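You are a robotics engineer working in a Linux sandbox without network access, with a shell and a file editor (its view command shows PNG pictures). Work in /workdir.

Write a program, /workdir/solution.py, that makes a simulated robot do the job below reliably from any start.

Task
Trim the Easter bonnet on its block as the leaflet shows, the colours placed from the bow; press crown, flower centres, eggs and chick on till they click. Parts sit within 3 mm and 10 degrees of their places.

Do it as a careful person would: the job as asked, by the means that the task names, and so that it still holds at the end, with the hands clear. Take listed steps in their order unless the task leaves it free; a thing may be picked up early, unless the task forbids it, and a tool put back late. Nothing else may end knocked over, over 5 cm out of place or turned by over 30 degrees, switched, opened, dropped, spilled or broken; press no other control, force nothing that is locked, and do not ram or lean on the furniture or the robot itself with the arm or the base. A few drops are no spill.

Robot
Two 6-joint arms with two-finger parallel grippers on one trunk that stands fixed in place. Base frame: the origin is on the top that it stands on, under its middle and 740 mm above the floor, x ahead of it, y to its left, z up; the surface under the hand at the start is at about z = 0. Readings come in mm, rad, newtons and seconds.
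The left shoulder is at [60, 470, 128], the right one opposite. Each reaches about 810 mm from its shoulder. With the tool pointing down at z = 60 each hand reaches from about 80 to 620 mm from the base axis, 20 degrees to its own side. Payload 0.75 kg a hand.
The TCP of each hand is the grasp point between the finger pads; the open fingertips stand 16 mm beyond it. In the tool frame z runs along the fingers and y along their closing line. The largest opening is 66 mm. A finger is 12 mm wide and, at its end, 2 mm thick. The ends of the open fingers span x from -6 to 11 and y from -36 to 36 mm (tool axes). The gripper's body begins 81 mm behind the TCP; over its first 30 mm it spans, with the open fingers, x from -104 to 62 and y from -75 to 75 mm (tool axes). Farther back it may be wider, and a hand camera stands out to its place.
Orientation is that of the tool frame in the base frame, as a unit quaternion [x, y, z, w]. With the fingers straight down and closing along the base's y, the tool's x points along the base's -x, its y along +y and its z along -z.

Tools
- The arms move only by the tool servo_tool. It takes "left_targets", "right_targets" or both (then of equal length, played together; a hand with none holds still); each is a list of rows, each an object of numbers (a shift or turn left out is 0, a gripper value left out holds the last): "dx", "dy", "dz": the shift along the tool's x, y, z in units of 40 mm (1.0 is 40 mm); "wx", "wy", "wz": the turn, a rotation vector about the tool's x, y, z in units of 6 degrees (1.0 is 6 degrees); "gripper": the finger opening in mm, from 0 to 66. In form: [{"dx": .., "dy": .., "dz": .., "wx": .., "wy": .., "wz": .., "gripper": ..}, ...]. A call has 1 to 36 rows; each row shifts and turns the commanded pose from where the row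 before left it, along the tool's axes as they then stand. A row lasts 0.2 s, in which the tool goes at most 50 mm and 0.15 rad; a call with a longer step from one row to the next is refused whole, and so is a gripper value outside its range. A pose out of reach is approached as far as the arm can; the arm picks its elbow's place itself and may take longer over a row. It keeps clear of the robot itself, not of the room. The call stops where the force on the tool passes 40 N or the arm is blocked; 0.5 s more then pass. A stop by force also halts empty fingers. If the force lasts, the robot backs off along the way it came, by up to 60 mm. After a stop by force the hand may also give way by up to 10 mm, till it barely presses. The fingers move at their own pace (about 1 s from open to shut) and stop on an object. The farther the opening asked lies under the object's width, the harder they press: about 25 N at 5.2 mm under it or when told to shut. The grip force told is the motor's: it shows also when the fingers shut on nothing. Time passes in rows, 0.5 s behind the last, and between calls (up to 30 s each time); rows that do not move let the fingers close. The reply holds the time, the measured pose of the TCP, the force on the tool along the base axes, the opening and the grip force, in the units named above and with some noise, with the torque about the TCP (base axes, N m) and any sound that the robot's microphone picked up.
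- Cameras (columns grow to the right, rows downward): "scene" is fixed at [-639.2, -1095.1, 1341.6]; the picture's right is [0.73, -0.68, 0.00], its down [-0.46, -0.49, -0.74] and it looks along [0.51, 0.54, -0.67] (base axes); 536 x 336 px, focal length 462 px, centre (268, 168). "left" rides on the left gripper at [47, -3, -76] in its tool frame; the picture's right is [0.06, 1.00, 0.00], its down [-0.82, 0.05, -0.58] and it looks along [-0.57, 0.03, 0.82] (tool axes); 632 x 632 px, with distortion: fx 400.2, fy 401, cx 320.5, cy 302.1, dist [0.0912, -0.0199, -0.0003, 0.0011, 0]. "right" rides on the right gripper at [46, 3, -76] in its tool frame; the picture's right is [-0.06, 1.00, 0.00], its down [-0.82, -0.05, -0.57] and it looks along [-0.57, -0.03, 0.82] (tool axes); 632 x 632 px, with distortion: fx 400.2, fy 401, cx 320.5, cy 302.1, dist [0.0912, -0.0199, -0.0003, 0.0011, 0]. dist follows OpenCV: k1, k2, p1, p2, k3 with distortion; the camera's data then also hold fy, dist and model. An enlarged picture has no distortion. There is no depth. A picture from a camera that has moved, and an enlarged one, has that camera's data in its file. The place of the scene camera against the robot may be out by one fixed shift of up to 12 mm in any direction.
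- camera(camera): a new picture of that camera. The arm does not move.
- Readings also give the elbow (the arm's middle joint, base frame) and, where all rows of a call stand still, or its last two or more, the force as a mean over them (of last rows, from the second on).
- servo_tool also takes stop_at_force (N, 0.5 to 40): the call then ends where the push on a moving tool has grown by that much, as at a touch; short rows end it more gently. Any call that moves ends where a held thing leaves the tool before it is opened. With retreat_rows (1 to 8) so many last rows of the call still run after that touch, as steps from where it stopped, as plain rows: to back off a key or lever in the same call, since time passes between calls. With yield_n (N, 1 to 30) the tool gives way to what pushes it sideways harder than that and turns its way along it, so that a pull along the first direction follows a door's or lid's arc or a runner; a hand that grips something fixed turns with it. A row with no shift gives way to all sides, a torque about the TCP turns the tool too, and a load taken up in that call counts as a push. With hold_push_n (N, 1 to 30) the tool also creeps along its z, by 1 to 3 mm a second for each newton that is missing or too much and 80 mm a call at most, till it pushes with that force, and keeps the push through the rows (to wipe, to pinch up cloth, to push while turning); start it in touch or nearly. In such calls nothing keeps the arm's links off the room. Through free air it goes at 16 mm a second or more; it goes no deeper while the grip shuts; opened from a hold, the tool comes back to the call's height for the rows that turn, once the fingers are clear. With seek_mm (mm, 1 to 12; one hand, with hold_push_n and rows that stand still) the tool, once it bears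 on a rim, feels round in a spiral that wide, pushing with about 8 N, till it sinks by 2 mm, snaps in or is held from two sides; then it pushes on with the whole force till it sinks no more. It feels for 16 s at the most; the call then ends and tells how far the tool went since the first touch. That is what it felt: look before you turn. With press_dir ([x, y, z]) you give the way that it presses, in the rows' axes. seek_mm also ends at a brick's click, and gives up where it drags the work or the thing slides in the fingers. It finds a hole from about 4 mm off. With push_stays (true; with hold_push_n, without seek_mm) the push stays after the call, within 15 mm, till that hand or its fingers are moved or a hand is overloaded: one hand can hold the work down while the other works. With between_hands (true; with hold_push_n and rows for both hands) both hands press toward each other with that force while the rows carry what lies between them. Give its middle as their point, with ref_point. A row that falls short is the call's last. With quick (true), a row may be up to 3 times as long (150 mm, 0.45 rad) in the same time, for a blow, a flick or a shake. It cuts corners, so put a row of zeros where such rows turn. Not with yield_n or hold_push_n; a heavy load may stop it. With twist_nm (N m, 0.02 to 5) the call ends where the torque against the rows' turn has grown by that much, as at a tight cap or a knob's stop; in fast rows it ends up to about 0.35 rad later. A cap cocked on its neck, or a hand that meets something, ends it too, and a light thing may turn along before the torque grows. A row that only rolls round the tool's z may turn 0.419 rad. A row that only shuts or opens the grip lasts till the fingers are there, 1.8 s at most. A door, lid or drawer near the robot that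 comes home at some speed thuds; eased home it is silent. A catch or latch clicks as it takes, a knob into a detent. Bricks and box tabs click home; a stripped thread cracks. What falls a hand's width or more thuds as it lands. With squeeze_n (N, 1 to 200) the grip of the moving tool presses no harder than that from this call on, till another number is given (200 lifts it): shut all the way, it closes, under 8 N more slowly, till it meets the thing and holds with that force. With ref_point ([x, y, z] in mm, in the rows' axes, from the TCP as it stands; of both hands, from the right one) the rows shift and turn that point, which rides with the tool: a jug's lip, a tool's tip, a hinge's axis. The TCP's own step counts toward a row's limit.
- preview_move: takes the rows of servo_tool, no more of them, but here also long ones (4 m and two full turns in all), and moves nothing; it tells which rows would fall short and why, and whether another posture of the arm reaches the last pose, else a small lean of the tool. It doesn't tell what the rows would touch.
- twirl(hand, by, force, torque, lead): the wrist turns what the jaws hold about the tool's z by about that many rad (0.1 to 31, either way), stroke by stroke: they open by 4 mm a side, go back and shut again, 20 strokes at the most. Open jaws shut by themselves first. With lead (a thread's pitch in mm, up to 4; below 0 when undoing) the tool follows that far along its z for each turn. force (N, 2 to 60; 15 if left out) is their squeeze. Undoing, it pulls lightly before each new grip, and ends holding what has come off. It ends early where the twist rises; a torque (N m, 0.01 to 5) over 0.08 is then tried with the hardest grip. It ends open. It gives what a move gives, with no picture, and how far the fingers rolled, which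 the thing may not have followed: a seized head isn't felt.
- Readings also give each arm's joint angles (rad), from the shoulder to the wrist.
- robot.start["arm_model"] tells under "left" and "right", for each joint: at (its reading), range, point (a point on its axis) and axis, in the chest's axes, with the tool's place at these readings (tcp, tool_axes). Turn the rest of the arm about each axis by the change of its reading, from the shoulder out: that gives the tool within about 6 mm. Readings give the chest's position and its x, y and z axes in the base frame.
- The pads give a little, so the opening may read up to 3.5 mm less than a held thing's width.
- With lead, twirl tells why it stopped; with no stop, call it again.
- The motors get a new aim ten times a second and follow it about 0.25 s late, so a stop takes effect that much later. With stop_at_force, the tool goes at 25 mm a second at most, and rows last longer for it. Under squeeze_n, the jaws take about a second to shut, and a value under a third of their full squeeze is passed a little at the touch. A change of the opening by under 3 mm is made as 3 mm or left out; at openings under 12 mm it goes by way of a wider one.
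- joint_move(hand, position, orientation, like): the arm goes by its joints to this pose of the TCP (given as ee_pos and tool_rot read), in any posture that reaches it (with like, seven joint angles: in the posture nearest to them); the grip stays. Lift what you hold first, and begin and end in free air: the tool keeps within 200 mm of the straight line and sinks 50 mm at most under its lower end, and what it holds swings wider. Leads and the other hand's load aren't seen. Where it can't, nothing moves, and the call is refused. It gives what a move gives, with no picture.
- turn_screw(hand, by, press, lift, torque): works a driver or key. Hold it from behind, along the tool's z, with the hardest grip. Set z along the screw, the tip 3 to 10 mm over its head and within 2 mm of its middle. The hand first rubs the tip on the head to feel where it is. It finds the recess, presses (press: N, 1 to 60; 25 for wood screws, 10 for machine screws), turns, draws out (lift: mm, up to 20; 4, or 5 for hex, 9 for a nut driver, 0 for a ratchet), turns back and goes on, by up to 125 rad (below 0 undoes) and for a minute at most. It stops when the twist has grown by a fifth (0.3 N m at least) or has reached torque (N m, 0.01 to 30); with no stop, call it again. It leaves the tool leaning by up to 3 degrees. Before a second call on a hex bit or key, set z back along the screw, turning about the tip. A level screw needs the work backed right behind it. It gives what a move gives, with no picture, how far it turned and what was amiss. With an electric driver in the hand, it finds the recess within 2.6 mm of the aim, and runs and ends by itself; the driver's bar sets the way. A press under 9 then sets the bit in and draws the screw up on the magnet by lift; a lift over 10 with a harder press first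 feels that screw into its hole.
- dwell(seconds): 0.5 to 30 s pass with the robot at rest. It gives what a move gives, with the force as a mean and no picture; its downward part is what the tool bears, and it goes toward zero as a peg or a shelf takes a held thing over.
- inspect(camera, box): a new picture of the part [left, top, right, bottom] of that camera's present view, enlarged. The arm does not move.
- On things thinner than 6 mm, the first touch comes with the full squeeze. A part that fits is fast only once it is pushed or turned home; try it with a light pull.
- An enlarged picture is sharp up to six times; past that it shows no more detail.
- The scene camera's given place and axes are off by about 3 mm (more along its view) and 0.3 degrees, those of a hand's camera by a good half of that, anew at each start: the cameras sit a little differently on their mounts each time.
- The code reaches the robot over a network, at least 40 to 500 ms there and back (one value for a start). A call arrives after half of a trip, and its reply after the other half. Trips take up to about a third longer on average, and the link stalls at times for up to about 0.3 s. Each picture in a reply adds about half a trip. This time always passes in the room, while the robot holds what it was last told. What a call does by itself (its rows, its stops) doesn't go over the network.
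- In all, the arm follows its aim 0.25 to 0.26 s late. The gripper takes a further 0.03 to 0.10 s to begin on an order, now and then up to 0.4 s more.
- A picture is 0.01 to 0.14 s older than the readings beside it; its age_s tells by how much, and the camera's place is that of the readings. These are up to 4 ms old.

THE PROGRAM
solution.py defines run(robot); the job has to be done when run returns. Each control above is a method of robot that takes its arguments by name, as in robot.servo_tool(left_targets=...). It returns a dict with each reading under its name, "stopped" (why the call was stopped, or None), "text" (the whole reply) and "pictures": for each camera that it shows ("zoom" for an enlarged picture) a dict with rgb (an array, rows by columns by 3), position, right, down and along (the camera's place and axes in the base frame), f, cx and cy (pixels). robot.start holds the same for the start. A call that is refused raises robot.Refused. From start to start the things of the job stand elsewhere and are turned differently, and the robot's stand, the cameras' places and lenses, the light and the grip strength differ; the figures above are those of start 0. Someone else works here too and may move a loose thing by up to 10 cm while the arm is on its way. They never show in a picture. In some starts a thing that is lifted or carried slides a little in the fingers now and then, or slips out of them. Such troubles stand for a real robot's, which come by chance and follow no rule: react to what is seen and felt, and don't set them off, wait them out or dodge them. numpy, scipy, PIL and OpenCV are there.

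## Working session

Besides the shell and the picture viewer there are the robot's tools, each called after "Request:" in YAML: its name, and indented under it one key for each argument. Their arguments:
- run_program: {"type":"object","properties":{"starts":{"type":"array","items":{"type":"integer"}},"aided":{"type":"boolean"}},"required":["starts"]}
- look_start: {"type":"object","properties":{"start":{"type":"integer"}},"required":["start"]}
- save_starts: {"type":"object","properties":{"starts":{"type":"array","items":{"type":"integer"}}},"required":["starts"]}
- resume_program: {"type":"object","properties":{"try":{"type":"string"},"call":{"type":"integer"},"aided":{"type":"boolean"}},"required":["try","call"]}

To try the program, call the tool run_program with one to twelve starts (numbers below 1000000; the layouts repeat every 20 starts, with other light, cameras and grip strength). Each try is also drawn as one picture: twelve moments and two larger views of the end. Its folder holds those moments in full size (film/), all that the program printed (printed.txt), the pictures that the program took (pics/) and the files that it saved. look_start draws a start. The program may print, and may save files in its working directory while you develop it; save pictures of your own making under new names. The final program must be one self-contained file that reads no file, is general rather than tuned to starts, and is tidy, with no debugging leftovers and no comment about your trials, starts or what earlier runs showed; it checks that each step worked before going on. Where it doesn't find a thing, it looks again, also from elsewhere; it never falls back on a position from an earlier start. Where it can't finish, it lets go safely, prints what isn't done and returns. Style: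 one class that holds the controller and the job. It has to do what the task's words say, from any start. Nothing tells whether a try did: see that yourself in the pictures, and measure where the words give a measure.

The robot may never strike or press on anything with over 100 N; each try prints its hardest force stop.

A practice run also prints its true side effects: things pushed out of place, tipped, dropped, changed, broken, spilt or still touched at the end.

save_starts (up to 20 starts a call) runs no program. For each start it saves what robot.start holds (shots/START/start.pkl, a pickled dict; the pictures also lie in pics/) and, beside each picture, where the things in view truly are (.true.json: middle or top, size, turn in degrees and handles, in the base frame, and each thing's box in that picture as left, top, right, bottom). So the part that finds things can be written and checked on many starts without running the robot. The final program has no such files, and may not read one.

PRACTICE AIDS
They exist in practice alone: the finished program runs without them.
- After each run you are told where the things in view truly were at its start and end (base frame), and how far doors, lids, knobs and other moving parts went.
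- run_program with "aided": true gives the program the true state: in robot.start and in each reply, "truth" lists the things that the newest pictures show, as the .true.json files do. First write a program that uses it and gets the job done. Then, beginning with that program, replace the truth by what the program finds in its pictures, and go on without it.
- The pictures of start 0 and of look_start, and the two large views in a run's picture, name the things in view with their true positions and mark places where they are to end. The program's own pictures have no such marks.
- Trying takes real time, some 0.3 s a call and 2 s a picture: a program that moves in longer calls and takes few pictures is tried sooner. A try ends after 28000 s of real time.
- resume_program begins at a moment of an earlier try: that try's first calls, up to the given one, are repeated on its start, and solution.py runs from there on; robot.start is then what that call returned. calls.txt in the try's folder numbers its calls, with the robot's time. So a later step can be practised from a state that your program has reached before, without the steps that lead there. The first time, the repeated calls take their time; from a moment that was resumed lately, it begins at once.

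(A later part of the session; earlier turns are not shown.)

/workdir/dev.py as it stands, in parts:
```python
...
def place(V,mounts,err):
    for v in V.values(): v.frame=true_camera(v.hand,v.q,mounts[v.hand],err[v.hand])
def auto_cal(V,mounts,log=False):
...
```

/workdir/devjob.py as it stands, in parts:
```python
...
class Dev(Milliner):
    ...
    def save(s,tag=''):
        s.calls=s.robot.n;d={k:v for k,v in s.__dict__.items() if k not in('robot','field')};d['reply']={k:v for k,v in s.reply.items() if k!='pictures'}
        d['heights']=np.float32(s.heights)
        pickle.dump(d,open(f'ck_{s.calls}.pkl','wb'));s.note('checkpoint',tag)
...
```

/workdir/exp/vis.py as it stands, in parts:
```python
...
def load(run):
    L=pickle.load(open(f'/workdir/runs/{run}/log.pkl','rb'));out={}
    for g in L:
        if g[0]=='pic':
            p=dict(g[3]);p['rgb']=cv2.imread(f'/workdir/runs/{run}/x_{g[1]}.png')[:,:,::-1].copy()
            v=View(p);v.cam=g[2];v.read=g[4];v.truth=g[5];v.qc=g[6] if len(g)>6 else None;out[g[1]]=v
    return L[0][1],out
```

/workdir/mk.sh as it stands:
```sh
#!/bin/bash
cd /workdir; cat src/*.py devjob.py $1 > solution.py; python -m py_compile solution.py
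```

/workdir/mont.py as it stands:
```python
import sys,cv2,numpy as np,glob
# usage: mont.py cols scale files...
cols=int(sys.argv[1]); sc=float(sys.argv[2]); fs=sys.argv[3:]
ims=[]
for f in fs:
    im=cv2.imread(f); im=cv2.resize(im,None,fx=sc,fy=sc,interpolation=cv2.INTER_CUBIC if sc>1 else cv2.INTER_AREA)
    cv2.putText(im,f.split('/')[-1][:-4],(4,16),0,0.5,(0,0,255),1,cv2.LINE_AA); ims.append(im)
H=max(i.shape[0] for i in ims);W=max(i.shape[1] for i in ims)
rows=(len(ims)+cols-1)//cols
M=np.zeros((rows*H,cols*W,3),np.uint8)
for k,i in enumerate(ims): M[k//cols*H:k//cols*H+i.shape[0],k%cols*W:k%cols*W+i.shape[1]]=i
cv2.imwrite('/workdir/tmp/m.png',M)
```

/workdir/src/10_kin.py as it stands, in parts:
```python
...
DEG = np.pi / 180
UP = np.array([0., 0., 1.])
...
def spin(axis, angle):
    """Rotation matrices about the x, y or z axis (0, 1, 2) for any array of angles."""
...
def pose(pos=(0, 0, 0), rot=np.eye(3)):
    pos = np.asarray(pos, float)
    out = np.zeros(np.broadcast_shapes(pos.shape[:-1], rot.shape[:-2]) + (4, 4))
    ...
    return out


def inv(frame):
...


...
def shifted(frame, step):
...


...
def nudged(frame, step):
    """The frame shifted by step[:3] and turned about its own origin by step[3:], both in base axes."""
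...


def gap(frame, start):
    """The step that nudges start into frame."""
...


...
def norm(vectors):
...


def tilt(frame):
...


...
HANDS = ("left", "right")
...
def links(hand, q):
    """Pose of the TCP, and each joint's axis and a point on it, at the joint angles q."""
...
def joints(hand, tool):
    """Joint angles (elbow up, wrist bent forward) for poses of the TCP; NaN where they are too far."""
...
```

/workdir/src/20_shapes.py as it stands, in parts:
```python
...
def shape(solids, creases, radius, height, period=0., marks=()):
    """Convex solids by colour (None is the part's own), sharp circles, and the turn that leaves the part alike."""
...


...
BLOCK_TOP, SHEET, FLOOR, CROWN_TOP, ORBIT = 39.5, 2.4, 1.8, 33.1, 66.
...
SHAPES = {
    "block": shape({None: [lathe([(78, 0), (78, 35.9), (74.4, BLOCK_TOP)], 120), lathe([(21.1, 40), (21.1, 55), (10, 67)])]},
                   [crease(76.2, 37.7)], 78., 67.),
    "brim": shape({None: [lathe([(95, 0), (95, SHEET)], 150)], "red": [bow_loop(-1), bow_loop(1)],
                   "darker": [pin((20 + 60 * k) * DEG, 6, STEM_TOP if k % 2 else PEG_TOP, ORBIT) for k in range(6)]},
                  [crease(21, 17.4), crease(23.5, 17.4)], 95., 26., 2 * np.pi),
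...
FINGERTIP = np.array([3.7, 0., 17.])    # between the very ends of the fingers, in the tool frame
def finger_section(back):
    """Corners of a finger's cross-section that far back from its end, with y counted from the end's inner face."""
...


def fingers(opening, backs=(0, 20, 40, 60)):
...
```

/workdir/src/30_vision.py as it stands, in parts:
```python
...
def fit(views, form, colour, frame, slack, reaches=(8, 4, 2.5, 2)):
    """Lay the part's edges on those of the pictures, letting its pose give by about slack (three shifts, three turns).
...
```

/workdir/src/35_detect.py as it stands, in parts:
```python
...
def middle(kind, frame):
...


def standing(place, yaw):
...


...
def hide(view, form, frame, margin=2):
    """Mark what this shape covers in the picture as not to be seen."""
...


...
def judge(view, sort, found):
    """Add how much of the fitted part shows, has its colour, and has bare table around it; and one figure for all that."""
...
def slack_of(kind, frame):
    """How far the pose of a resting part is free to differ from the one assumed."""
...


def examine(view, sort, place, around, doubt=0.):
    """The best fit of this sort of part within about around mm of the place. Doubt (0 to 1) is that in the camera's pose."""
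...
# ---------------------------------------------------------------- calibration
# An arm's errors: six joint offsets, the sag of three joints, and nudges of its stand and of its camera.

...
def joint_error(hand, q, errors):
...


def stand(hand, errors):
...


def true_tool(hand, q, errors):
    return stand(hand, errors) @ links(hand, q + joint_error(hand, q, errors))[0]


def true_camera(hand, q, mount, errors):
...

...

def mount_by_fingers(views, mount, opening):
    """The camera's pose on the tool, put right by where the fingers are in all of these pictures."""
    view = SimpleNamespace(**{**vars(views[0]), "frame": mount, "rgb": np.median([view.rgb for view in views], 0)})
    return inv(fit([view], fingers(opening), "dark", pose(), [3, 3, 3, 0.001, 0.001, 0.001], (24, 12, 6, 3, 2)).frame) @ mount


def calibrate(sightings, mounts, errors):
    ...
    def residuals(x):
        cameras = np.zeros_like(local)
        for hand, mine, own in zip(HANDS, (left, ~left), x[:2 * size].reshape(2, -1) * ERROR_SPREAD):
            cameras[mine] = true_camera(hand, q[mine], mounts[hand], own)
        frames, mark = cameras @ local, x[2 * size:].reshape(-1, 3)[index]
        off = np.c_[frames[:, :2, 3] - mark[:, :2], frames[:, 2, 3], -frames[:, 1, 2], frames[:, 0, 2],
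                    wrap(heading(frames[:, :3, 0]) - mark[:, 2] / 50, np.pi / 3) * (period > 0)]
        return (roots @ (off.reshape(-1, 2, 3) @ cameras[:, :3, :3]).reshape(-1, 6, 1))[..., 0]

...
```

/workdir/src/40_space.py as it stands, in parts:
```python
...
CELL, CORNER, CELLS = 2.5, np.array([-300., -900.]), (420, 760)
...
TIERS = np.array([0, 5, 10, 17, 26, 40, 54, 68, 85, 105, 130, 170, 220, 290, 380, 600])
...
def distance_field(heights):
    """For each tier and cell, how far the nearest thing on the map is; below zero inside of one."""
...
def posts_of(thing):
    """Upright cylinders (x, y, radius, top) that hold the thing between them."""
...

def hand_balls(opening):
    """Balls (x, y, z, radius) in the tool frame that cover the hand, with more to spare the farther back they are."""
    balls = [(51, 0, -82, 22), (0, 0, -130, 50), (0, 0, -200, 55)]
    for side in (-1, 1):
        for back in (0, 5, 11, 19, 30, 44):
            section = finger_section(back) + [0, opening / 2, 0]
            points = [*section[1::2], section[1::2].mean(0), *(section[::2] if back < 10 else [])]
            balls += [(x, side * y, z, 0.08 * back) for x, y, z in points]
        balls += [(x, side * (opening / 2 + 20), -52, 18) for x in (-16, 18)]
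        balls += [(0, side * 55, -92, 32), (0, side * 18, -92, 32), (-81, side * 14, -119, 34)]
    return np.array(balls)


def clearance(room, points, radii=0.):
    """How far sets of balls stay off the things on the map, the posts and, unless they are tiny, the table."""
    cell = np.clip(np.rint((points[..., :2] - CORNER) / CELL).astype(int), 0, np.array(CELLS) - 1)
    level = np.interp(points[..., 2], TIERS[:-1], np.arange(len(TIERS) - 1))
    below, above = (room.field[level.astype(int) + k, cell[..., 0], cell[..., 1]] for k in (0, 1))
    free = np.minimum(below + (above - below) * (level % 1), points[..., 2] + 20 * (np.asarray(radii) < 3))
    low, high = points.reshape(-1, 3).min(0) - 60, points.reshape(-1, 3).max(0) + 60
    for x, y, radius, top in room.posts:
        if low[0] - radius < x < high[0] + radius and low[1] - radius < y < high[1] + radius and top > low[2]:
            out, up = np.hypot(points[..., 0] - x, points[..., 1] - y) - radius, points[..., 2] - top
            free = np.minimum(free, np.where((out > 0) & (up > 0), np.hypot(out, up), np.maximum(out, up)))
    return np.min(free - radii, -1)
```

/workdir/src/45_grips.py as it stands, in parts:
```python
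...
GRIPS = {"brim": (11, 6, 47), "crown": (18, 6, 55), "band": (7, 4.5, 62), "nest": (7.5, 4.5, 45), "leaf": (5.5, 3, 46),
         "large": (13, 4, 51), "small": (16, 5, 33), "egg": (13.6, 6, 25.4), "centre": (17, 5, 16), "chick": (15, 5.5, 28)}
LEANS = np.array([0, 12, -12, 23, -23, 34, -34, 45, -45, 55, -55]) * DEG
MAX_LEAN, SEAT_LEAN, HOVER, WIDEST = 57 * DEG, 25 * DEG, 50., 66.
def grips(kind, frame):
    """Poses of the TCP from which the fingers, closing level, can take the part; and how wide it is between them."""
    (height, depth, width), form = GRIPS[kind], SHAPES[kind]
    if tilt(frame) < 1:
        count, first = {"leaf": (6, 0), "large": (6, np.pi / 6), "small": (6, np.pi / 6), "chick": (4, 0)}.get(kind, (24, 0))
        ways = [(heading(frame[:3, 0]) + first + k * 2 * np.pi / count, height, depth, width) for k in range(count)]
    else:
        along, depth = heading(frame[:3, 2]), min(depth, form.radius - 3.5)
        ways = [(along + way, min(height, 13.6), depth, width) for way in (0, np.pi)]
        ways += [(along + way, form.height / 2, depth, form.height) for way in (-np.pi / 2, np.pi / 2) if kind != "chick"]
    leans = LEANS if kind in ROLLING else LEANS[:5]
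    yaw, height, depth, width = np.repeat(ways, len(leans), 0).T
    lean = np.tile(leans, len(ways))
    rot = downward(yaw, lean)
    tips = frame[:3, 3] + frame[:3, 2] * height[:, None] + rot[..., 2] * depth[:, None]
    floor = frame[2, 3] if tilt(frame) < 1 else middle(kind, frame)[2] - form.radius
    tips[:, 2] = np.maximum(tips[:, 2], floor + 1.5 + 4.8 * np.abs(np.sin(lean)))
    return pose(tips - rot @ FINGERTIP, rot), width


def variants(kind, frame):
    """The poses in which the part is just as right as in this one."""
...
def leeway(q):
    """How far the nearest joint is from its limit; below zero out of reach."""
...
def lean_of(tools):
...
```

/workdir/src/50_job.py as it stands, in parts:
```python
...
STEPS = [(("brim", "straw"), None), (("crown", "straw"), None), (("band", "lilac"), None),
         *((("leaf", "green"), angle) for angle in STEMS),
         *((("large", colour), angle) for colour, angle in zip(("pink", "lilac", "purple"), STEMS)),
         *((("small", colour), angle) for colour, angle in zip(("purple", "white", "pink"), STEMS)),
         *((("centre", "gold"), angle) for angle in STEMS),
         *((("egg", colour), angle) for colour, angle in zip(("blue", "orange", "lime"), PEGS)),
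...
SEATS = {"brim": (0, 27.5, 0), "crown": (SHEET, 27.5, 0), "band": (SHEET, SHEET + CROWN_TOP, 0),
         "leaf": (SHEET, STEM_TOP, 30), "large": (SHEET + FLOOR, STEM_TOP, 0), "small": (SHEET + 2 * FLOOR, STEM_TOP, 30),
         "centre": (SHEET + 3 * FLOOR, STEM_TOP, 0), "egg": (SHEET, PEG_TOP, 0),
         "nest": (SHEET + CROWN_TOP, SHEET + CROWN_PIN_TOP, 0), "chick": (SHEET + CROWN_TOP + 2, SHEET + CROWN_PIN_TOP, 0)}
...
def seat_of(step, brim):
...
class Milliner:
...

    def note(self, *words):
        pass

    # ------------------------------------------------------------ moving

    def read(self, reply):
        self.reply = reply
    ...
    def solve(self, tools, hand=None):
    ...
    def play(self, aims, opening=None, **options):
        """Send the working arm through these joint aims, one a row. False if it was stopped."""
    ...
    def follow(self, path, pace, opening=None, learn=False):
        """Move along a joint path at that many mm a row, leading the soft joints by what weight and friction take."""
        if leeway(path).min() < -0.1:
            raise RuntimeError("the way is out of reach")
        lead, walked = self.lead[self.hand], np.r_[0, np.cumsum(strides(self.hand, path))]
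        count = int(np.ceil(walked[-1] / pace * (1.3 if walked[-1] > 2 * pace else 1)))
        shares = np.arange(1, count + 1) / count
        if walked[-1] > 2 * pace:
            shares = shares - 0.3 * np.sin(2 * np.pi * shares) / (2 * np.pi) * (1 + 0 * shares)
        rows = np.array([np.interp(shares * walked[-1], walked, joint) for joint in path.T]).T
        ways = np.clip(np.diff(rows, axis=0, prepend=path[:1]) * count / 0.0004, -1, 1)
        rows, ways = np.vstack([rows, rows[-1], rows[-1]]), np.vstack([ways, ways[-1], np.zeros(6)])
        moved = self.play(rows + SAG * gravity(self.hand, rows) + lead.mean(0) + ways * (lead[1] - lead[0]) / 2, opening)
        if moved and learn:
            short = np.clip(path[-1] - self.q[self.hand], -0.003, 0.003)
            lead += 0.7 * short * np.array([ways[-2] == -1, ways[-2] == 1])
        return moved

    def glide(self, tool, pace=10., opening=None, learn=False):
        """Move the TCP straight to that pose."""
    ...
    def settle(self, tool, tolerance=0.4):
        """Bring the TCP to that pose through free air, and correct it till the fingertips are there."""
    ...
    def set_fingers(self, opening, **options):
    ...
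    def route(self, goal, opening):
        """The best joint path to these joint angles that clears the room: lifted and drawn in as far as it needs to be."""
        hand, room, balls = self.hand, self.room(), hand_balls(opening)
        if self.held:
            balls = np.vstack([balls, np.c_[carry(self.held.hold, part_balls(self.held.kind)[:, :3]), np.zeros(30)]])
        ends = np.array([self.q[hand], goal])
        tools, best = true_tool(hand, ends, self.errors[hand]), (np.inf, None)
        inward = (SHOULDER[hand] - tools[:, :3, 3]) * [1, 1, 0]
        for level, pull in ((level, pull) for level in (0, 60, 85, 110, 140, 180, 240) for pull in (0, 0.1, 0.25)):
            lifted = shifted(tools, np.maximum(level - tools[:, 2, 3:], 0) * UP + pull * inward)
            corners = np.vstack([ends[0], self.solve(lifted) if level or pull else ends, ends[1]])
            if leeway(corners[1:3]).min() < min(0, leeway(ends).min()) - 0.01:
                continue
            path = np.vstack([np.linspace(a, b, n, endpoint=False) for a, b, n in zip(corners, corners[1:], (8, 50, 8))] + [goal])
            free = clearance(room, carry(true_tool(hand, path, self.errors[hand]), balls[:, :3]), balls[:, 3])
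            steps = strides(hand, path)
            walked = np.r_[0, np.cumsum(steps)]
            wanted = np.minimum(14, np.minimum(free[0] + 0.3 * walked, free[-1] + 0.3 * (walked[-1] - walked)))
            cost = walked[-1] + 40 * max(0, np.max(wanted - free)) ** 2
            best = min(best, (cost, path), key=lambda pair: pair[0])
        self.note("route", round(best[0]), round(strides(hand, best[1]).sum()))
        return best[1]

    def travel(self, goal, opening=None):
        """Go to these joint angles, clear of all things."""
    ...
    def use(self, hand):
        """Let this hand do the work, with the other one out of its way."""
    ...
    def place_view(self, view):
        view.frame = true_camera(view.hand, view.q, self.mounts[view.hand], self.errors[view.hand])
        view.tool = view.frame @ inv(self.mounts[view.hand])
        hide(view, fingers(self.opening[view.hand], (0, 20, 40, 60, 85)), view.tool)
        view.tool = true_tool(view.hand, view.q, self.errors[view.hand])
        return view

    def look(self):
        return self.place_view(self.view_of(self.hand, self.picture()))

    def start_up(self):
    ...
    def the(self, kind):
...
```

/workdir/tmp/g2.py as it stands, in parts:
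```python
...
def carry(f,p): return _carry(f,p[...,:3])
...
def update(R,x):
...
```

```bash
cd /workdir; python - <<'E'
s=open('src/35_detect.py').read()
a=s.index('def true_tool');b=s.index('def mount_by_fingers')
s=s[:a]+'''def flange(errors):
    return nudged(pose(FINGERTIP), errors[15:]) @ pose(-FINGERTIP)


def true_tool(hand, q, errors):
    return stand(hand, errors) @ links(hand, q + joint_error(hand, q, errors))[0] @ flange(errors)


def true_joints(hand, tool, errors):
    """The joint readings at which the TCP truly has that pose."""
    q = joints(hand, inv(stand(hand, errors)) @ tool @ inv(flange(errors)))
    return q - joint_error(hand, q, errors)


'''+s[b:]
s=s.replace("cameras[mine] = true_camera(hand, q[mine], mounts[hand], own)","cameras[mine] = true_tool(hand, q[mine], own) @ mounts[hand]")
s=s.replace("and nudges of its stand and of its camera","and nudges of its stand and of its hand")
open('src/35_detect.py','w').write(s)
s=open('dev.py').read()
s=s.replace("true_camera(v.hand,v.q,mounts[v.hand],err[v.hand])","true_tool(v.hand,v.q,err[v.hand])@mounts[v.hand]")
open('dev.py','w').write(s)
s=open('src/50_job.py').read()
a=s.index('        view.frame = true_camera');b=s.index('    def look(self)')
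s=s[:a]+'''        view.tool = true_tool(view.hand, view.q, self.errors[view.hand])
        view.frame = view.tool @ self.mounts[view.hand]
        hide(view, fingers(self.opening[view.hand], (0, 20, 40, 60, 85)), view.tool)
        return view

'''+s[b:]
s=s.replace(" * (1 + 0 * shares)","")
s=s.replace('''    def note(self, *words):
        pass
''','''    def note(self, *words):
        pass

    def show(self, *words):
        pass
''')
s+='''
    def without(self, view, things):
        """The picture with these things blotted out."""
        view = SimpleNamespace(**{**vars(view), "label": view.label.copy()})
        for thing in things:
            hide(view, SHAPES[thing.kind], view.tool @ thing.hold if thing is self.held else thing.frame, 4)
        return view

    def refit(self, view, thing, around=20):
        """Find the resting thing anew near its place. False if the picture doesn't show it there."""
        form, (kind, colour) = SHAPES[thing.kind], thing.sort
        place = middle(kind, thing.frame) - UP * (form.radius if tilt(thing.frame) > 1 else form.height / 2)
        starts = [thing.frame] + [found.frame for found in [examine(view, thing.sort, place, around)] if found]
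        if kind == "centre":
            starts += [frame @ pose(UP * form.height, spin(0, np.pi)) for frame in starts if tilt(frame) > 1]
        fits = [judge(view, thing.sort, fit([view], form, colour, frame, slack_of(kind, frame) + [0, 0, 1, 0, 0, 0],
                                            (12, 6, 4, 2.5, 2))) for frame in starts]
        best = max(fits, key=lambda found: found.quality)
        self.note("refit", kind, np.array([found.quality for found in fits]), gap(best.frame, thing.frame), best.shown)
        self.show(view, (kind, best.frame))
        if best.quality > 0.4:
            thing.frame = best.frame
        return best.quality > 0.4

    def check_hold(self, view):
        """Find anew how the part sits in the fingers. False if it isn't there."""
        thing, local = self.held, SimpleNamespace(**{**vars(view), "frame": self.mounts[self.hand]})
        found = fit([local], SHAPES[thing.kind], thing.sort[1], thing.hold, [2, 0.7, 1, 0.02, 0.08, 0.05], (12, 6, 4, 2.5, 2))
        judge(local, thing.sort, found)
        self.note("hold", found.share, found.filled, gap(found.frame, thing.hold), self.opening[self.hand])
        self.show(view, (thing.kind, view.tool @ found.frame))
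        thing.hold = found.frame
        return self.opening[self.hand] > 0.5 * GRIPS[thing.kind][2] and found.filled > 0.5

    def check_bonnet(self, views, kind):
        """Find the block, brim or crown anew, and move what sits on it along."""
        base = self.the(kind)
        on_top = [thing for thing in self.things if thing is self.held or thing.step and thing.kind not in ("brim", kind)]
        views = [self.without(view, [thing for thing in on_top if thing.kind != "band" or kind == "brim"]) for view in views]
        found = fit(views, SHAPES[kind], base.sort[1], base.frame, [5, 5, 1.5, 0.008, 0.008, 0.1], (12, 8, 4, 2.5, 2))
        self.note("bonnet", kind, found.share, found.points, gap(found.frame, base.frame))
        self.show(views[-1], (kind, found.frame), *([(self.held.kind, views[-1].tool @ self.held.hold)] if self.held else []))
        change = found.frame @ inv(base.frame)
        for thing in self.things:
            if thing is base or thing.step:
                thing.frame = change @ thing.frame
        return found

    # ------------------------------------------------------------ planning

    def effort(self, hand, tools, widths, room):
        """What it costs the hand to work at these poses: near its limits, leaning or close to things. Infinite if it can't."""
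        cost, able = np.full(len(tools), np.inf), np.flatnonzero(lean_of(tools) < MAX_LEAN)
        spare = np.minimum(*(leeway(self.solve(shifted(tools[able], UP * lift), hand)) for lift in (0, HOVER + 10)))
        for width in np.unique(widths[able]):
            mine = (spare > 0.04) & (widths[able] == width)
            if mine.any():
                chosen, balls = tools[able[mine]], hand_balls(min(width + 8, WIDEST))
                free = clearance(room, carry(chosen, balls[:, :3]), balls[:, 3])
                cost[able[mine]] = 0.4 / spare[mine] + 3 * lean_of(chosen) ** 2 + np.where(free > -2.5, 5 * np.exp(-free / 2), np.inf)
        return cost

    def best_move(self, thing, frame, goals, onward, room, seating=False):
        """The cheapest way to take the part from that pose and put it at one of the goals, each with its onward cost."""
        tools, widths = grips(thing.kind, frame)
        best = SimpleNamespace(cost=np.inf)
        for hand in HANDS:
            taking = self.effort(hand, tools, widths, self.room(thing))
            able = np.flatnonzero(taking < best.cost)
            puts = goals[:, None] @ inv(frame) @ tools[able]
            cost = self.effort(hand, puts.reshape(-1, 4, 4), np.tile(widths[able], len(goals)), room).reshape(puts.shape[:2])
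            cost += taking[able] + np.reshape(onward, (-1, 1)) + 0.3 * (hand != self.hand)
            cost += 0.1 * np.arccos(np.clip(np.sum(puts[..., :3, 1] * tools[able, :3, 1], -1), -1, 1))
            if seating:
                cost += np.where(lean_of(puts) < SEAT_LEAN, 10 * lean_of(puts) ** 2, np.inf)
            if cost.size and cost.min() < best.cost:
                goal, k = np.unravel_index(cost.argmin(), cost.shape)
                best = SimpleNamespace(cost=cost.min(), hand=hand, tool=tools[able[k]], width=widths[able[k]], goal=goals[goal],
                                       seating=seating)
        return best

    def free_spots(self, thing, count=7):
        """Open places on the table, away from the bonnet but near to it and to the part."""
        spots = np.array([[x, y, 0.] for x in range(110, 480, 15) for y in range(-330, 560, 15)])
        room, block = self.room(thing), self.the("block").frame[:3, 3]
        free = np.minimum(clearance(room, spots[:, None] + [0, 0, 3], -100) - 100, norm(spots - block) - 105)
        score = np.minimum(free, 75) - 0.07 * (norm(spots - block) + norm(spots - thing.frame[:3, 3]))
        chosen = []
        for k in np.argsort(-score):
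            if free[k] > SHAPES[thing.kind].radius + 12 and all(norm(spots[k] - spot) > 90 for spot in chosen):
                chosen.append(spots[k])
        return chosen[:count]

    def seat_room(self, thing, step):
        return self.room(thing, *(other for other in self.things if other.step and other.step[1] == step[1]
                                  and other.kind in ("leaf", "large", "small", "nest")))

    def seat(self, step):
        """Where the step's part belongs."""
        kind, brim = step[0][0], self.the("brim")
        if kind in ("nest", "chick") and self.the("crown").step:
            return seat_of(step, pose(self.the("crown").frame[:3, 3] - UP * SHEET, brim.frame[:3, :3]))
        return seat_of(step, brim.frame if brim.step else standing(self.the("block").frame[:3, 3] + UP * BLOCK_TOP, 0))

    def plan(self, thing, step, direct=True):
        """The part's next move: to its seat, else upright onto the table, else onto its side where it can be stood up."""
        seats, room, seat_room = variants(thing.kind, self.seat(step)), self.room(thing), self.seat_room(thing, step)
        best = self.best_move(thing, thing.frame, seats, 0, seat_room, True) if direct else SimpleNamespace(cost=np.inf)
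        if best.cost < 12 or thing.kind == "brim":
            return best
        spots, yaws = self.free_spots(thing), np.arange(24) * np.pi / 12
        onward = [6 + self.best_move(thing, standing(spot, 0), seats, 0, seat_room, True).cost for spot in spots]
        uprights = np.array([standing(spot, yaws) for spot in spots])
        moves = [best, self.best_move(thing, thing.frame, uprights.reshape(-1, 4, 4), np.repeat(onward, len(yaws)), room)]
        if min(move.cost for move in moves) > 30 and tilt(thing.frame) > 1:
            raised = shifted(thing.frame, UP * SHAPES[thing.kind].radius - middle(thing.kind, thing.frame))
            for k in np.argsort(onward)[:3]:
                goals = uprights[k, ::2] @ raised
                later = [6 + self.best_move(thing, goal, uprights[k], onward[k], room).cost for goal in goals]
                moves.append(self.best_move(thing, thing.frame, goals, later, room))
        self.note("plan", np.array([move.cost for move in moves]))
        return min(moves, key=lambda move: move.cost)

    # ------------------------------------------------------------ handling

    def pick(self, thing, move):
        """Look at the part from close by, take it and lift it. False if it wasn't as expected or didn't come along."""
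        self.use(move.hand)
        opening, form, planned = min(move.width + 8, WIDEST), SHAPES[thing.kind], thing.frame
        self.travel(self.solve(shifted(move.tool, UP * (110 if thing.kind == "brim" else HOVER))), opening)
        if not self.refit(self.look(), thing):
            return False
        tools, _ = grips(thing.kind, thing.frame)
        tool = min(tools, key=lambda tool: norm(gap(tool, move.tool)[3:]))
        if norm(gap(tool, move.tool)[:3]) > 12 or thing.frame[:3, 2] @ planned[:3, 2] < 0.9:
            return False
        top = np.max(posts_of(thing)[:, 3]) if thing.kind != "crown" else CROWN_TOP
        above = shifted(tool, UP * (top + 5 - carry(tool, FINGERTIP[None])[0, 2]))
        self.settle(above, 0.8)
        self.glide(tool, 6)
        self.settle(tool, 0.8)
        view = self.look()
        self.show(view, (thing.kind, thing.frame))
        self.set_fingers(0)
        self.note("gripped", thing.kind, self.opening[self.hand], self.reply[self.hand + "_finger_force"], gap(self.tool(), tool))
        self.held, thing.hold, thing.step = thing, inv(self.tool()) @ thing.frame, None
        thing.hold[1, 3] -= middle(thing.kind, thing.hold)[1]
        self.glide(shifted(self.tool(), UP * 30), 8)
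        return self.check_hold(self.look())

    def carry_to(self, frame):
        return frame @ inv(self.held.hold)

    def let_go(self, rise=30):
        """Open the fingers a little and draw them off upward."""
        thing, self.held = self.held, None
        thing.frame = self.tool() @ thing.hold
        self.set_fingers(self.opening[self.hand] + 8)
        self.glide(shifted(self.tool(), UP * rise), 7)

    def put(self, goal):
        """Set the held part down on the table."""
        thing = self.held
        self.travel(self.solve(self.carry_to(shifted(goal, UP * 25))))
        if not self.check_hold(self.look()):
            return False
        self.settle(self.carry_to(shifted(goal, UP * 6)), 1.)
        self.glide(self.carry_to(shifted(goal, UP * -1)), 3)
        self.note("put", gap(self.tool() @ thing.hold, goal))
        self.let_go(HOVER)
        return True

    def slip_on(self, step, goal):
        """Bring the held part over its pin or post and lower it."""
        thing, (height, tip, _) = self.held, SEATS[self.held.kind]
        base = "block" if thing.kind == "brim" else "crown" if thing.kind in ("band", "nest", "chick") else "brim"
        lift = UP * (tip - height + 3)

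        def aim():
            return min(variants(thing.kind, self.seat(step)), key=lambda seat: norm(gap(seat, goal)[3:]))

        over = self.carry_to(shifted(goal, lift))
        self.travel(self.solve(shifted(over, UP * 20 - over[:3, 0] * [1, 1, 0] * (SHAPES[thing.kind].radius * (base != "block") + 8))))
        views = [self.look()]
        if not self.check_hold(views[0]):
            return False
        if base != "block":
            self.check_bonnet(views, base)
        self.glide(self.carry_to(shifted(aim(), lift + UP * 12)))
        self.settle(self.carry_to(shifted(aim(), lift)), 1.)
        views.append(self.look())
        self.check_hold(views[-1])
        if base != "block":
            self.check_bonnet(views, base)
        self.settle(self.carry_to(shifted(aim(), lift)))
        self.glide(self.carry_to(shifted(aim(), lift - UP * 10)), 3)
        self.note("entered", gap(self.tool() @ thing.hold, shifted(aim(), lift - UP * 10)), self.reply[self.hand + "_force"])
        self.glide(self.carry_to(shifted(aim(), UP * -0.5)), 4)
        self.note("lowered", gap(self.tool() @ thing.hold, aim()), self.reply[self.hand + "_force"])
        self.check_hold(self.look())
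        return True
'''
open('src/50_job.py','w').write(s)
E
cat > tmp/p1.py <<'E'
import glob,sys
for _f in sorted(glob.glob('/workdir/src/*.py'))+['/workdir/devjob.py']: exec(compile(open(_f).read(),_f,'exec'))
def offline(ck):
    m=Dev.__new__(Dev);m.__dict__.update(pickle.load(open(ck,'rb')));m.robot=SimpleNamespace(n=0,time=0);m.field=distance_field(m.heights);return m
if __name__=='__main__' and len(sys.argv)>1:
  for ck in sys.argv[1:]:
    m=offline(ck)
    for step in STEPS:
        th=[t for t in m.things if t.sort==step[0] and not t.step][0];t0=time.time();mv=m.plan(th,step)
        print(step,'%.1f'%mv.cost,*( [mv.hand,mv.seating,mv.goal[:3,3],round(lean_of(mv.tool)/DEG),round(tilt(mv.goal)/DEG)] if mv.cost<1e9 else []),'%.1fs'%(time.time()-t0))
        th.frame=m.seat(step);th.step=step
E
python tmp/p1.py runs/014_start1/ck_54.pkl runs/014_start4/ck_54.pkl
```

```text
(('brim', 'straw'), None) 2.6 left True [334.3   23.09  40.35] 0 0 0.1s
(('crown', 'straw'), None) 2.8 left True [334.3   23.09  42.75] 12 0 0.1s
(('band', 'lilac'), None) 3.3 left True [334.3   23.09  42.75] 0 0 0.1s
(('leaf', 'green'), 80) 7.1 left True [345.76  88.09  42.75] 23 0 0.0s
(('leaf', 'green'), 200) 3.1 right True [272.28   0.52  42.75] 0 0 0.0s
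(('leaf', 'green'), 320) 3.9 right True [384.86 -19.33  42.75] 0 0 0.0s
(('large', 'pink'), 80) 5.0 right True [345.76  88.09  44.55] 23 0 0.0s
(('large', 'lilac'), 200) 1.5 right True [272.28   0.52  44.55] 0 0 0.0s
(('large', 'purple'), 320) 2.3 right True [384.86 -19.33  44.55] 12 0 0.0s
(('small', 'purple'), 80) 4.6 right True [345.76  88.09  46.35] 23 0 0.0s
(('small', 'white'), 200) 1.3 right True [272.28   0.52  46.35] 0 0 0.0s
(('small', 'pink'), 320) 2.4 right True [384.86 -19.33  46.35] 12 0 0.0s
[0 0s r] plan [  inf   inf 22.8  25.19 24.43]
(('centre', 'gold'), 80) 22.8 right False [256.24 -93.84   9.75] 0 98 1.7s
[0 0s r] plan [  inf 18.16]
(('centre', 'gold'), 200) 18.2 left False [380. 150.   0.] 55 0 2.1s
[0 0s r] plan [  inf   inf 20.64 21.97 21.19]
(('centre', 'gold'), 320) 20.6 right False [ 449.18 -187.68    7.15] 12 86 2.2s
[0 0s r] plan [inf inf]
(('egg', 'blue'), 20) inf 0.0s
[0 0s r] plan [inf inf]
(('egg', 'orange'), 140) inf 0.0s
[0 0s r] plan [inf inf]
(('egg', 'lime'), 260) inf 0.0s
(('nest', 'brown'), None) 2.9 left True [334.3   23.09  75.85] 0 0 0.1s
[0 0s r] plan [inf inf]
(('chick', 'gold'), None) inf 0.0s
(('brim', 'straw'), None) 2.4 left True [334.04  36.56  40.29] 0 0 0.1s
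(('crown', 'straw'), None) 2.2 left True [334.04  36.56  42.69] 0 0 0.1s
(('band', 'lilac'), None) 3.3 left True [334.04  36.56  42.69] 0 0 0.1s
(('leaf', 'green'), 80) 7.8 right True [345.5  101.56  42.69] 23 0 0.0s
(('leaf', 'green'), 200) 3.1 right True [272.02  13.99  42.69] 0 0 0.0s
(('leaf', 'green'), 320) 5.3 right True [384.6   -5.86  42.69] 12 0 0.0s
(('large', 'pink'), 80) 2.9 left True [345.5  101.56  44.49] 12 0 0.0s
(('large', 'lilac'), 200) 1.5 right True [272.02  13.99  44.49] 0 0 0.0s
(('large', 'purple'), 320) 2.4 right True [384.6   -5.86  44.49] 12 0 0.0s
(('small', 'purple'), 80) 5.0 right True [345.5  101.56  46.29] 23 0 0.0s
(('small', 'white'), 200) 1.5 right True [272.02  13.99  46.29] 0 0 0.0s
(('small', 'pink'), 320) 2.4 right True [384.6   -5.86  46.29] 12 0 0.0s
[0 0s r] plan [inf inf inf inf inf]
(('centre', 'gold'), 80) inf 1.0s
[0 0s r] plan [  inf   inf 25.05 25.19 25.05]
(('centre', 'gold'), 200) 25.0 right False [ 377.52 -258.27    8.47] 23 92 1.7s
[0 0s r] plan [  inf 13.17]
(('centre', 'gold'), 320) 13.2 right False [ 470. -315.    0.] 34 0 1.4s
[0 0s r] plan [inf inf]
(('egg', 'blue'), 20) inf 0.0s
[0 0s r] plan [inf inf]
(('egg', 'orange'), 140) inf 0.0s
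[0 0s r] plan [inf inf]
(('egg', 'lime'), 260) inf 0.0s
(('nest', 'brown'), None) 2.9 left True [334.04  36.56  75.79] 0 0 0.2s
[0 0s r] plan [inf inf]
(('chick', 'gold'), None) inf 0.0s
```

```bash
cd /workdir; python - <<'E'
s=open('src/40_space.py').read()
a=s.index('def hand_balls');
s=s[:a]+'''def hand_balls(opening):
    """Balls (x, y, z, radius) in the tool frame that cover the hand, with more to spare the farther back they are."""
    balls = [(0, 0, -130, 50), (0, 0, -200, 55), (-102, 0, -102, 9), (-80, 0, -119, 26)]
    for side in (-1, 1):
        for back in (0, 5, 11, 19, 30, 44):
            section = finger_section(back) + [0, opening / 2, 0]
            points = [*section[1::2], section[1::2].mean(0), *(section[::2] if back < 10 else [])]
            balls += [(x, side * y, z, 0.08 * back) for x, y, z in points]
        balls += [(x, side * (opening / 2 + 20), -52, 18) for x in (-16, 18)]
        balls += [(0, side * 55, -92, 32), (0, side * 18, -92, 32)]
        balls += [(x, side * 10, z, 8) for x, z in ((42, -74), (60, -74), (60, -90))]
        balls += [(x, side * 28, z, 9) for x, z in ((-60, -102), (-81, -102), (-102, -102), (-102, -136))]
    return np.array(balls)


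def clearance(room, points, radii=0.):
    """How far sets of balls stay off the things on the map and the posts."""
    cell = np.clip(np.rint((points[..., :2] - CORNER) / CELL).astype(int), 0, np.array(CELLS) - 1)
    level = np.interp(points[..., 2], TIERS[:-1], np.arange(len(TIERS) - 1))
    below, above = (room.field[level.astype(int) + k, cell[..., 0], cell[..., 1]] for k in (0, 1))
    free = below + (above - below) * (level % 1)
    low, high = points.reshape(-1, 3).min(0) - 60, points.reshape(-1, 3).max(0) + 60
    for x, y, radius, top in room.posts:
        if low[0] - radius < x < high[0] + radius and low[1] - radius < y < high[1] + radius and top > low[2]:
            out, up = np.hypot(points[..., 0] - x, points[..., 1] - y) - radius, points[..., 2] - top
            free = np.minimum(free, np.where((out > 0) & (up > 0), np.hypot(out, up), np.maximum(out, up)))
    return np.min(free - radii, -1)


def leeway_in(room, tools, balls):
    """How far the balls on a tool at these poses stay off all things and the table, which fingertips may come near."""
    points = carry(tools, balls[:, :3])
    return np.minimum(clearance(room, points, balls[:, 3]), np.min(points[..., 2] - balls[:, 3] + 5 * (balls[:, 3] < 3), -1))
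'''
open('src/40_space.py','w').write(s)
s=open('src/45_grips.py').read()
s=s.replace("LEANS = np.array([0, 12, -12, 23, -23, 34, -34, 45, -45, 55, -55]) * DEG","LEANS = np.array([0, 12, -12, 23, -23, 34, -34, 41, -41, 46, -46, 51, -51, 56, -56]) * DEG")
s=s.replace("min(depth, form.radius - 3.5)","4.")
open('src/45_grips.py','w').write(s)
s=open('src/50_job.py').read()
s=s.replace("free = clearance(room, carry(true_tool(hand, path, self.errors[hand]), balls[:, :3]), balls[:, 3])","free = leeway_in(room, true_tool(hand, path, self.errors[hand]), balls)")
s=s.replace('''                chosen, balls = tools[able[mine]], hand_balls(min(width + 8, WIDEST))
                free = clearance(room, carry(chosen, balls[:, :3]), balls[:, 3])
''','''                chosen = tools[able[mine]]
                free = leeway_in(room, chosen, hand_balls(min(width + 8, WIDEST)))
''')
s=s.replace("clearance(room, spots[:, None] + [0, 0, 3], -100) - 100","clearance(room, spots[:, None])")
open('src/50_job.py','w').write(s)
E
python tmp/p1.py runs/014_start1/ck_54.pkl runs/014_start4/ck_54.pkl | grep -E "plan|centre|egg|chick"
cat > exp/e12.py <<'E'
def press_test(m):
    h=m.hand;aim0=m.aim[h].copy();t0=m.tool()
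    for F in (6,12,18,24,30):
        r=m.robot.servo_tool(**{h+'_targets':[{}]*10},hold_push_n=F);m.read(r);m.note('push',F,gap(m.tool(),t0),r[h+'_force'],r[h+'_ft_torque'],r['stopped'],m.opening[h]);print(r['text'][-400:] if F==6 else '')
        if 'click' in r['text']: break
def run(robot):
    m=Dev(robot,'/workdir/runs/014_start1/ck_54.pkl')
    for step in STEPS[:2]:
        th=[t for t in m.things if t.sort==step[0] and not t.step][0];mv=m.plan(th,step)
        print(step,m.pick(th,mv));m.save();print(m.slip_on(step,mv.goal));m.save()
        if th.kind=='crown':
            h=m.hand;q0=m.q[h].copy();t0=m.tool()
            for d in (10,20,30,45,60):
                m.play(np.array([m.solve(shifted(t0,-UP*d))]*2));r=m.reply
                m.note('over',d,gap(m.tool(),t0),r[h+'_force'],r[h+'_ft_torque'],(m.aim[h]-m.q[h])*1000,m.q[h],m.opening[h])
                if 'click' in r['text']: print(r['text'],[k for k in r]);break
            m.glide(m.tool())
        m.let_go(50);th.step=step;m.refit(m.look(),th);m.save()
E
./mk.sh exp/e12.py
```

```text
[0 0s r] plan [  inf   inf 22.45 25.39 27.42]
(('centre', 'gold'), 80) 22.5 right False [181.65 -72.7    9.75] 12 98 1.5s
[0 0s r] plan [  inf 14.62]
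(('centre', 'gold'), 200) 14.6 left False [395. 195.   0.] 51 0 1.8s
[0 0s r] plan [  inf   inf 20.95 21.02 21.24]
(('centre', 'gold'), 320) 20.9 right False [ 414.11 -311.24    7.15] 12 86 1.8s
[0 0s r] plan [  inf   inf 23.54 23.07 25.64]
(('egg', 'blue'), 20) 23.1 right False [186.08 -71.04  16.53] 0 103 1.6s
[0 0s r] plan [  inf 20.15]
(('egg', 'orange'), 140) 20.2 right False [170. -60.   0.] 56 0 2.2s
[0 0s r] plan [  inf 12.88]
(('egg', 'lime'), 260) 12.9 right False [ 335. -165.    0.] 51 0 2.7s
[0 0s r] plan [  inf 14.38]
(('chick', 'gold'), None) 14.4 left False [425. 285.   0.] 51 0 0.3s
[0 0s r] plan [inf inf inf inf inf]
(('centre', 'gold'), 80) inf 1.8s
[0 0s r] plan [  inf   inf 24.38 24.31 24.27]
(('centre', 'gold'), 200) 24.3 right False [206.99 -96.08   8.47] 12 92 2.5s
[0 0s r] plan [  inf 13.42]
(('centre', 'gold'), 320) 13.4 right False [ 455. -330.    0.] 41 0 1.8s
[0 0s r] plan [  inf 15.92]
(('egg', 'blue'), 20) 15.9 right False [ 215. -105.    0.] 46 0 1.5s
[0 0s r] plan [inf inf inf inf inf]
(('egg', 'orange'), 140) inf 2.2s
[0 0s r] plan [  inf   inf 20.48 20.5  20.83]
(('egg', 'lime'), 260) 20.5 right False [ 378.76 -208.11   14.19] 0 95 2.4s
[0 0s r] plan [  inf   inf 22.11 21.02 21.51]
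(('chick', 'gold'), None) 21.0 left False [470.79 282.11  15.45] 0 96 0.7s
```

Request:
resume_program:
  try: "014_start1"
  call: 54
  aided: true

```text
start 1: the program crashed; ended at 226 s after 73 calls; force stops 1, the hardest at 44 N; side effects: hat crown is still touched; picture: runs/015_start1/film.png
truly, at the start (base frame, mm): wooden hat block middle [333.0, 22.0, 34.0], turned -109.0 degrees; bonnet brim middle [273.0, 273.0, 13.0], turned 158.0 degrees; lilac hatband middle [484.0, 201.0, 7.0], turned 101.0 degrees; yarn nest middle [496.0, 314.0, 7.0], turned 171.0 degrees; felt leaf ring middle [232.0, -133.0, 6.0], turned -94.0 degrees; large pink flower middle [404.0, -320.0, 9.0], turned -6.0 degrees; small purple flower middle [444.0, -392.0, 9.0], turned 35.0 degrees; felt leaf ring middle [215.0, -341.0, 6.0], turned -99.0 degrees; large lilac flower middle [292.0, -342.0, 9.0], turned 165.0 degrees; small white flower middle [154.0, -62.0, 9.0], turned -121.0 degrees; felt leaf ring middle [141.0, -223.0, 6.0], turned 149.0 degrees; large purple flower middle [307.0, -158.0, 9.0], turned -5.0 degrees; small pink flower middle [283.0, -244.0, 9.0], turned -179.0 degrees; bonnet crown middle [480.0, 63.0, 26.0], turned -98.0 degrees; felt chick middle [480.0, 393.0, 12.0], turned 7.0 degrees; flower centre middle [419.0, 244.0, 8.0], turned -168.0 degrees
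truly, at the end (base frame, mm): bonnet brim middle [334.0, 21.0, 53.0], turned 168.0 degrees; lilac hatband middle [484.0, 201.0, 7.0], turned 101.0 degrees; yarn nest middle [496.0, 314.0, 7.0], turned 171.0 degrees; felt leaf ring middle [232.0, -133.0, 6.0], turned -94.0 degrees; large pink flower middle [404.0, -320.0, 9.0], turned -6.0 degrees; small purple flower middle [444.0, -392.0, 9.0], turned 35.0 degrees; felt leaf ring middle [215.0, -341.0, 6.0], turned -99.0 degrees; large lilac flower middle [292.0, -342.0, 9.0], turned 165.0 degrees; small white flower middle [154.0, -62.0, 9.0], turned -121.0 degrees; felt leaf ring middle [141.0, -223.0, 6.0], turned 149.0 degrees; large purple flower middle [307.0, -158.0, 9.0], turned -5.0 degrees; small pink flower middle [283.0, -244.0, 9.0], turned -179.0 degrees; bonnet crown middle [334.0, 21.0, 69.0], turned -96.0 degrees; felt chick middle [480.0, 393.0, 12.0], turned 7.0 degrees; flower centre middle [419.0, 244.0, 8.0], turned -168.0 degrees; blue felt egg middle [357.0, -219.0, 12.0], turned 133.0 degrees
s l] hold 0.93 0.98 [-0.01 -0.01 -0.03  0.   -0.    0.  ] 53.5
[113 211s l] bonnet brim 0.78 60.0 [ 0.5  -0.06 -0.39  0.    0.   -0.  ]
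[113 211s l] settle 0 [-1.2   1.85 -4.42]
[114 212s l] settle 1 [-0.   -0.2  -0.39]
[115 214s l] settle 2 [-0.01  1.71 -0.14]
[116 215s l] settle 3 [-0.51  0.69  0.41]
[117 216s l] settle 4 [-0.41  0.39  0.51]
[118 217s l] settle 5 [ 0.39 -0.63  2.29]
[120 220s l] entered [-0.17  2.25 -1.55  0.01  0.    0.  ] [-0.9, 2.6, -1.3]
[121 222s l] lowered [-0.59  0.17  0.6   0.   -0.   -0.  ] [0.8, -1.4, 0.4]
[122 222s l] hold 0.66 0.98 [0.17 0.03 0.07 0.   0.03 0.01] 53.5
True
[122 222s l] checkpoint 
[123 224s l] over 10 [ 0.01 -0.5  -0.2  -0.   -0.    0.  ] [-1.5, 2.1, 18.6] [0.76, 0.32, 0.07] [  0.93   9.65  17.27   0.05 -25.66  -3.14] [-1.08  0.54  1.31  0.16  1.13 -0.85] 53.5
[124 225s l] over 20 [ 0.83 -1.6  -0.75 -0.01 -0.01 -0.01] [-4.8, 5.5, 27.6] [0.9, 0.29, 0.0] [  1.67  25.94  20.34  -3.27 -29.58  -7.3 ] [-1.08  0.54  1.32  0.16  1.11 -0.85] 53.5
[125 226s l] over 30 [ 1.05 -1.8  -1.28 -0.02 -0.02 -0.01] [-7.7, 9.9, 37.3] [0.9, 0.32, 0.01] [  2.46  42.94  22.94  -5.66 -39.52  -8.21] [-1.08  0.53  1.33  0.17  1.09 -0.86] 53.5
[126 226s l] stopped stopped in row 2 (left hand): the force on the tool passed its limit at 44 N (the readings are from after the stop); the commanded pose is now the measured one
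[126 226s l] over 45 [ 2.06 -1.69 -3.28 -0.02 -0.03 -0.  ] [0.5, -1.0, -1.0] [-0.13, -0.12, -0.04] [0. 0. 0. 0. 0. 0.] [-1.08  0.53  1.34  0.17  1.08 -0.86] 53.5
Traceback (most recent call last):
  File "solution.py", line 1359, in run
    m.play(np.array([m.solve(shifted(t0,-UP*d))]*2));r=m.reply
    ~~~~~~^^^^^^^^^^^^^^^^^^^^^^^^^^^^^^^^^^^^^^^^^^
  File "solution.py", line 973, in play
    self.read(self.robot.servo_tool(**{self.hand + "_targets": rows}, **options))
              ~~~~~~~~~~~~~~~~~~~~~^^^^^^^^^^^^^^^^^^^^^^^^^^^^^^^^^^^^^^^^^^^^^
  File "solution.py", line 1317, in call
    r=getattr(s.robot,name)(**kw);s.n+=1;s.time=r.get('time_s',s.time)
Refused: row 1 steps farther than a row can; nothing moved
```

```bash
cd /workdir; head -c 5000 runs/015_start1/printed.txt; ls runs/015_start1; python mont.py 4 0.6 $(ls runs/015_start1/d_*.jpg | sort -t_ -k3 -n)
```

```text
[54 0s r] route 3 3
[55 131s l] route 261 261
[57 134s l] refit brim [0.92 0.92] [ 0.16 -0.05  0.19 -0.01  0.01 -0.04] 0.85
[57 134s l] settle 0 [ -1.61   3.69 -88.1 ]
[58 138s l] settle 1 [-1.6   3.28 -1.8 ]
[59 139s l] settle 2 [-1.61  1.37 -0.89]
[60 140s l] settle 3 [-0.29 -0.04  0.45]
[61 143s l] settle 0 [-0.93  1.54 -1.92]
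[62 144s l] settle 1 [-0.52  0.34 -0.43]
[64 146s l] gripped brim 46.9 33.0 [ 1.12 -0.33  0.72 -0.   -0.    0.  ]
[66 148s l] hold 0.81 0.97 [-0.65  0.07 -0.46  0.    0.   -0.01] 46.9
(('brim', 'straw'), None) True
[66 148s l] checkpoint 
[66 148s l] route 291 291
[68 153s l] hold 0.54 0.9 [-0.4   0.2   0.59 -0.01 -0.01 -0.01] 46.9
[69 154s l] settle 0 [  0.1    1.43 -16.87]
[70 156s l] settle 1 [-1.35 -0.07 -4.3 ]
[71 157s l] settle 2 [ 0.14  1.83 -4.07]
[72 158s l] settle 3 [-0.58  0.39 -0.71]
[73 159s l] settle 4 [-1.27  1.2  -0.8 ]
[74 160s l] settle 5 [-0.57  0.6  -1.31]
[76 161s l] hold 0.46 0.9 [ 0.16  0.15 -0.08 -0.   -0.   -0.  ] 46.9
[76 161s l] settle 0 [-0.16  0.18  2.31]
[77 163s l] settle 1 [-1.94  3.85 -5.03]
[78 164s l] settle 2 [-0.24  0.7  -0.38]
[79 165s l] settle 3 [-0.45  1.01 -0.67]
[80 166s l] settle 4 [-0.14 -0.6  -0.01]
[81 167s l] settle 5 [-0.45 -0.01  1.01]
[83 171s l] entered [-0.2   0.74 -0.1   0.   -0.    0.  ] [-2.2, 2.2, -1.8]
[84 173s l] lowered [ 0.1  -0.35  2.1   0.   -0.   -0.  ] [-1.1, 3.2, 1.0]
[85 173s l] hold 0.85 0.87 [ 0.13  0.26  0.2   0.02 -0.   -0.  ] 46.9
True
[85 173s l] checkpoint 
[88 177s l] refit brim [0.87 0.87] [-0.65  0.29 -1.78  0.    0.    0.  ] 0.73
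[88 177s l] checkpoint 
[88 177s l] route 352 352
[90 182s l] refit crown [0.96 0.97] [-0.53  1.05  0.77  0.   -0.01 -0.01] 1.0
[90 182s l] settle 0 [ -2.97   2.52 -26.99]
[91 184s l] settle 1 [ 0.04  1.05 -4.51]
[92 186s l] settle 2 [-0.26 -0.59  0.34]
[93 188s l] settle 0 [-0.66  0.16 -2.44]
[94 189s l] settle 1 [-0.07  0.25 -1.14]
[95 190s l] settle 2 [ 0.43 -1.17  1.34]
[96 191s l] settle 3 [-1.98  1.66 -1.2 ]
[97 192s l] settle 4 [-0.16 -0.66 -0.45]
[98 194s l] settle 5 [ 0.71 -1.09  2.64]
[101 196s l] gripped crown 53.5 32.4 [ 1.08 -1.25  2.12 -0.   -0.01  0.  ]
[103 198s l] hold 0.9 0.98 [ 0.08  0.03 -0.01 -0.    0.01  0.01] 53.5
(('crown', 'straw'), None) True
[103 198s l] checkpoint 
[103 198s l] route 154 154
[105 202s l] hold 0.92 0.98 [ 0.   -0.02  0.02  0.   -0.    0.01] 53.5
[105 202s l] bonnet brim 0.93 39.0 [ 0.32  0.55 -0.1  -0.    0.    0.01]
[106 204s l] settle 0 [  0.37  -1.18 -10.62]
[107 205s l] settle 1 [ 0.1  -1.68  1.16]
[108 206s l] settle 2 [-0.99  1.66 -1.89]
[109 208s l] settle 3 [ 1.2   0.54 -0.71]
[110 209s l] settle 4 [-0.08 -1.17  0.06]
[111 210s l] settle 5 [ 0.01 -1.28  0.66]
[113 211s l] hold 0.93 0.98 [-0.01 -0.01 -0.03  0.   -0.    0.  ] 53.5
[113 211s l] bonnet brim 0.78 60.0 [ 0.5  -0.06 -0.39  0.    0.   -0.  ]
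[113 211s l] settle 0 [-1.2   1.85 -4.42]
[114 212s l] settle 1 [-0.   -0.2  -0.39]
[115 214s l] settle 2 [-0.01  1.71 -0.14]
[116 215s l] settle 3 [-0.51  0.69  0.41]
[117 216s l] settle 4 [-0.41  0.39  0.51]
[118 217s l] settle 5 [ 0.39 -0.63  2.29]
[120 220s l] entered [-0.17  2.25 -1.55  0.01  0.    0.  ] [-0.9, 2.6, -1.3]
[121 222s l] lowered [-0.59  0.17  0.6   0.   -0.   -0.  ] [0.8, -1.4, 0.4]
[122 222s l] hold 0.66 0.98 [0.17 0.03 0.07 0.   0.03 0.01] 53.5
True
[122 222s l] checkpoint 
[123 224s l] over 10 [ 0.01 -0.5  -0.2  -0.   -0.    0.  ] [-1.5, 2.1, 18.6] [0.76, 0.32, 0.07] [  0.93   9.65  17.27   0.05 -25.66  -3.14] [-1.08  0.54  1.31  0.16  1.13 -0.85] 53.5
[124 225s l] over 20 [ 0.83 -1.6  -0.75 -0.01 -0.01 -0.01] [-4.8, 5.5, 27.6] [0.9, 0.29, 0.0] [  1.67  25.94  20.34  -3.27 -29.58  -7.3 ] [-1.08  0.54  1.32  0.16  1.11 -0.85] 53.5
[125 226s l] over 30 [ 1.05 -1.8  -1.28 -0.02 -0.02 -0.01] [-7.7, 9.9, 37.3] [0.9, 0.32, 0.01] [  2.46  42.94  22.94  -5.66 -39.52  -8.21] [-1.08  0.53  1.33  0.17  1.09 -0.86] 53.5
[126 226s l] stopped stopped in row 2 (left hand): the force on the tool passed its limit at 44 N (the readings are from after the stop); the commanded pose is now the measured one
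[126 226s l] over 45 [ 2.06 -1.69 -3.28 -0.02 -0.03 -0.  ] [0.5, -1.0, -1.0] [-0.13, -0.12, -0.04] [0. 0. 0. 0. 0. 0.] [-1.08  0.53  1.34  0.17  1.08 -0.86] 53.5
Traceback (most recent call last):
  File "solution.py", line 1359, in run
    m.play(np.array([m.solve(shifted(t0,-UP*d))]*2));r=m.reply
    ~~~~~~^^^^^^^^^^^^^^^^^^^^^^^^^^^^^^^^^^^^^^^^^^
  File "solution.py", line 973, in play
    self.read(self.robot.servo_tool(**{self.hand + "_targets": rows}, **options))
              ~~~~~~~~~~~~~~~~~~~~~^^^^^^^^^^^^^^^^^^^^^^^^^^^^^^^^^^^^^^^^^^^^^
  File "solution.py", line 1317, in call
    r=getattr(s.robot,name)(**kw);s.n+=1;s.time=r.get('time_s',s.time)
ck_103.pkl
ck_122.pkl
ck_66.pkl
ck_85.pkl
ck_88.pkl
d_100.jpg
d_103.jpg
d_105.jpg
d_113.jpg
d_122.jpg
d_57.jpg
d_63.jpg
d_66.jpg
d_68.jpg
d_76.jpg
d_85.jpg
d_88.jpg
d_90.jpg
film
film.png
pics
printed.txt
solution.py
v_100.pkl
v_103.pkl
v_105.pkl
v_113.pkl
v_122.pkl
v_57.pkl
v_63.pkl
v_66.pkl
v_68.pkl
v_76.pkl
v_85.pkl
v_88.pkl
v_90.pkl
```

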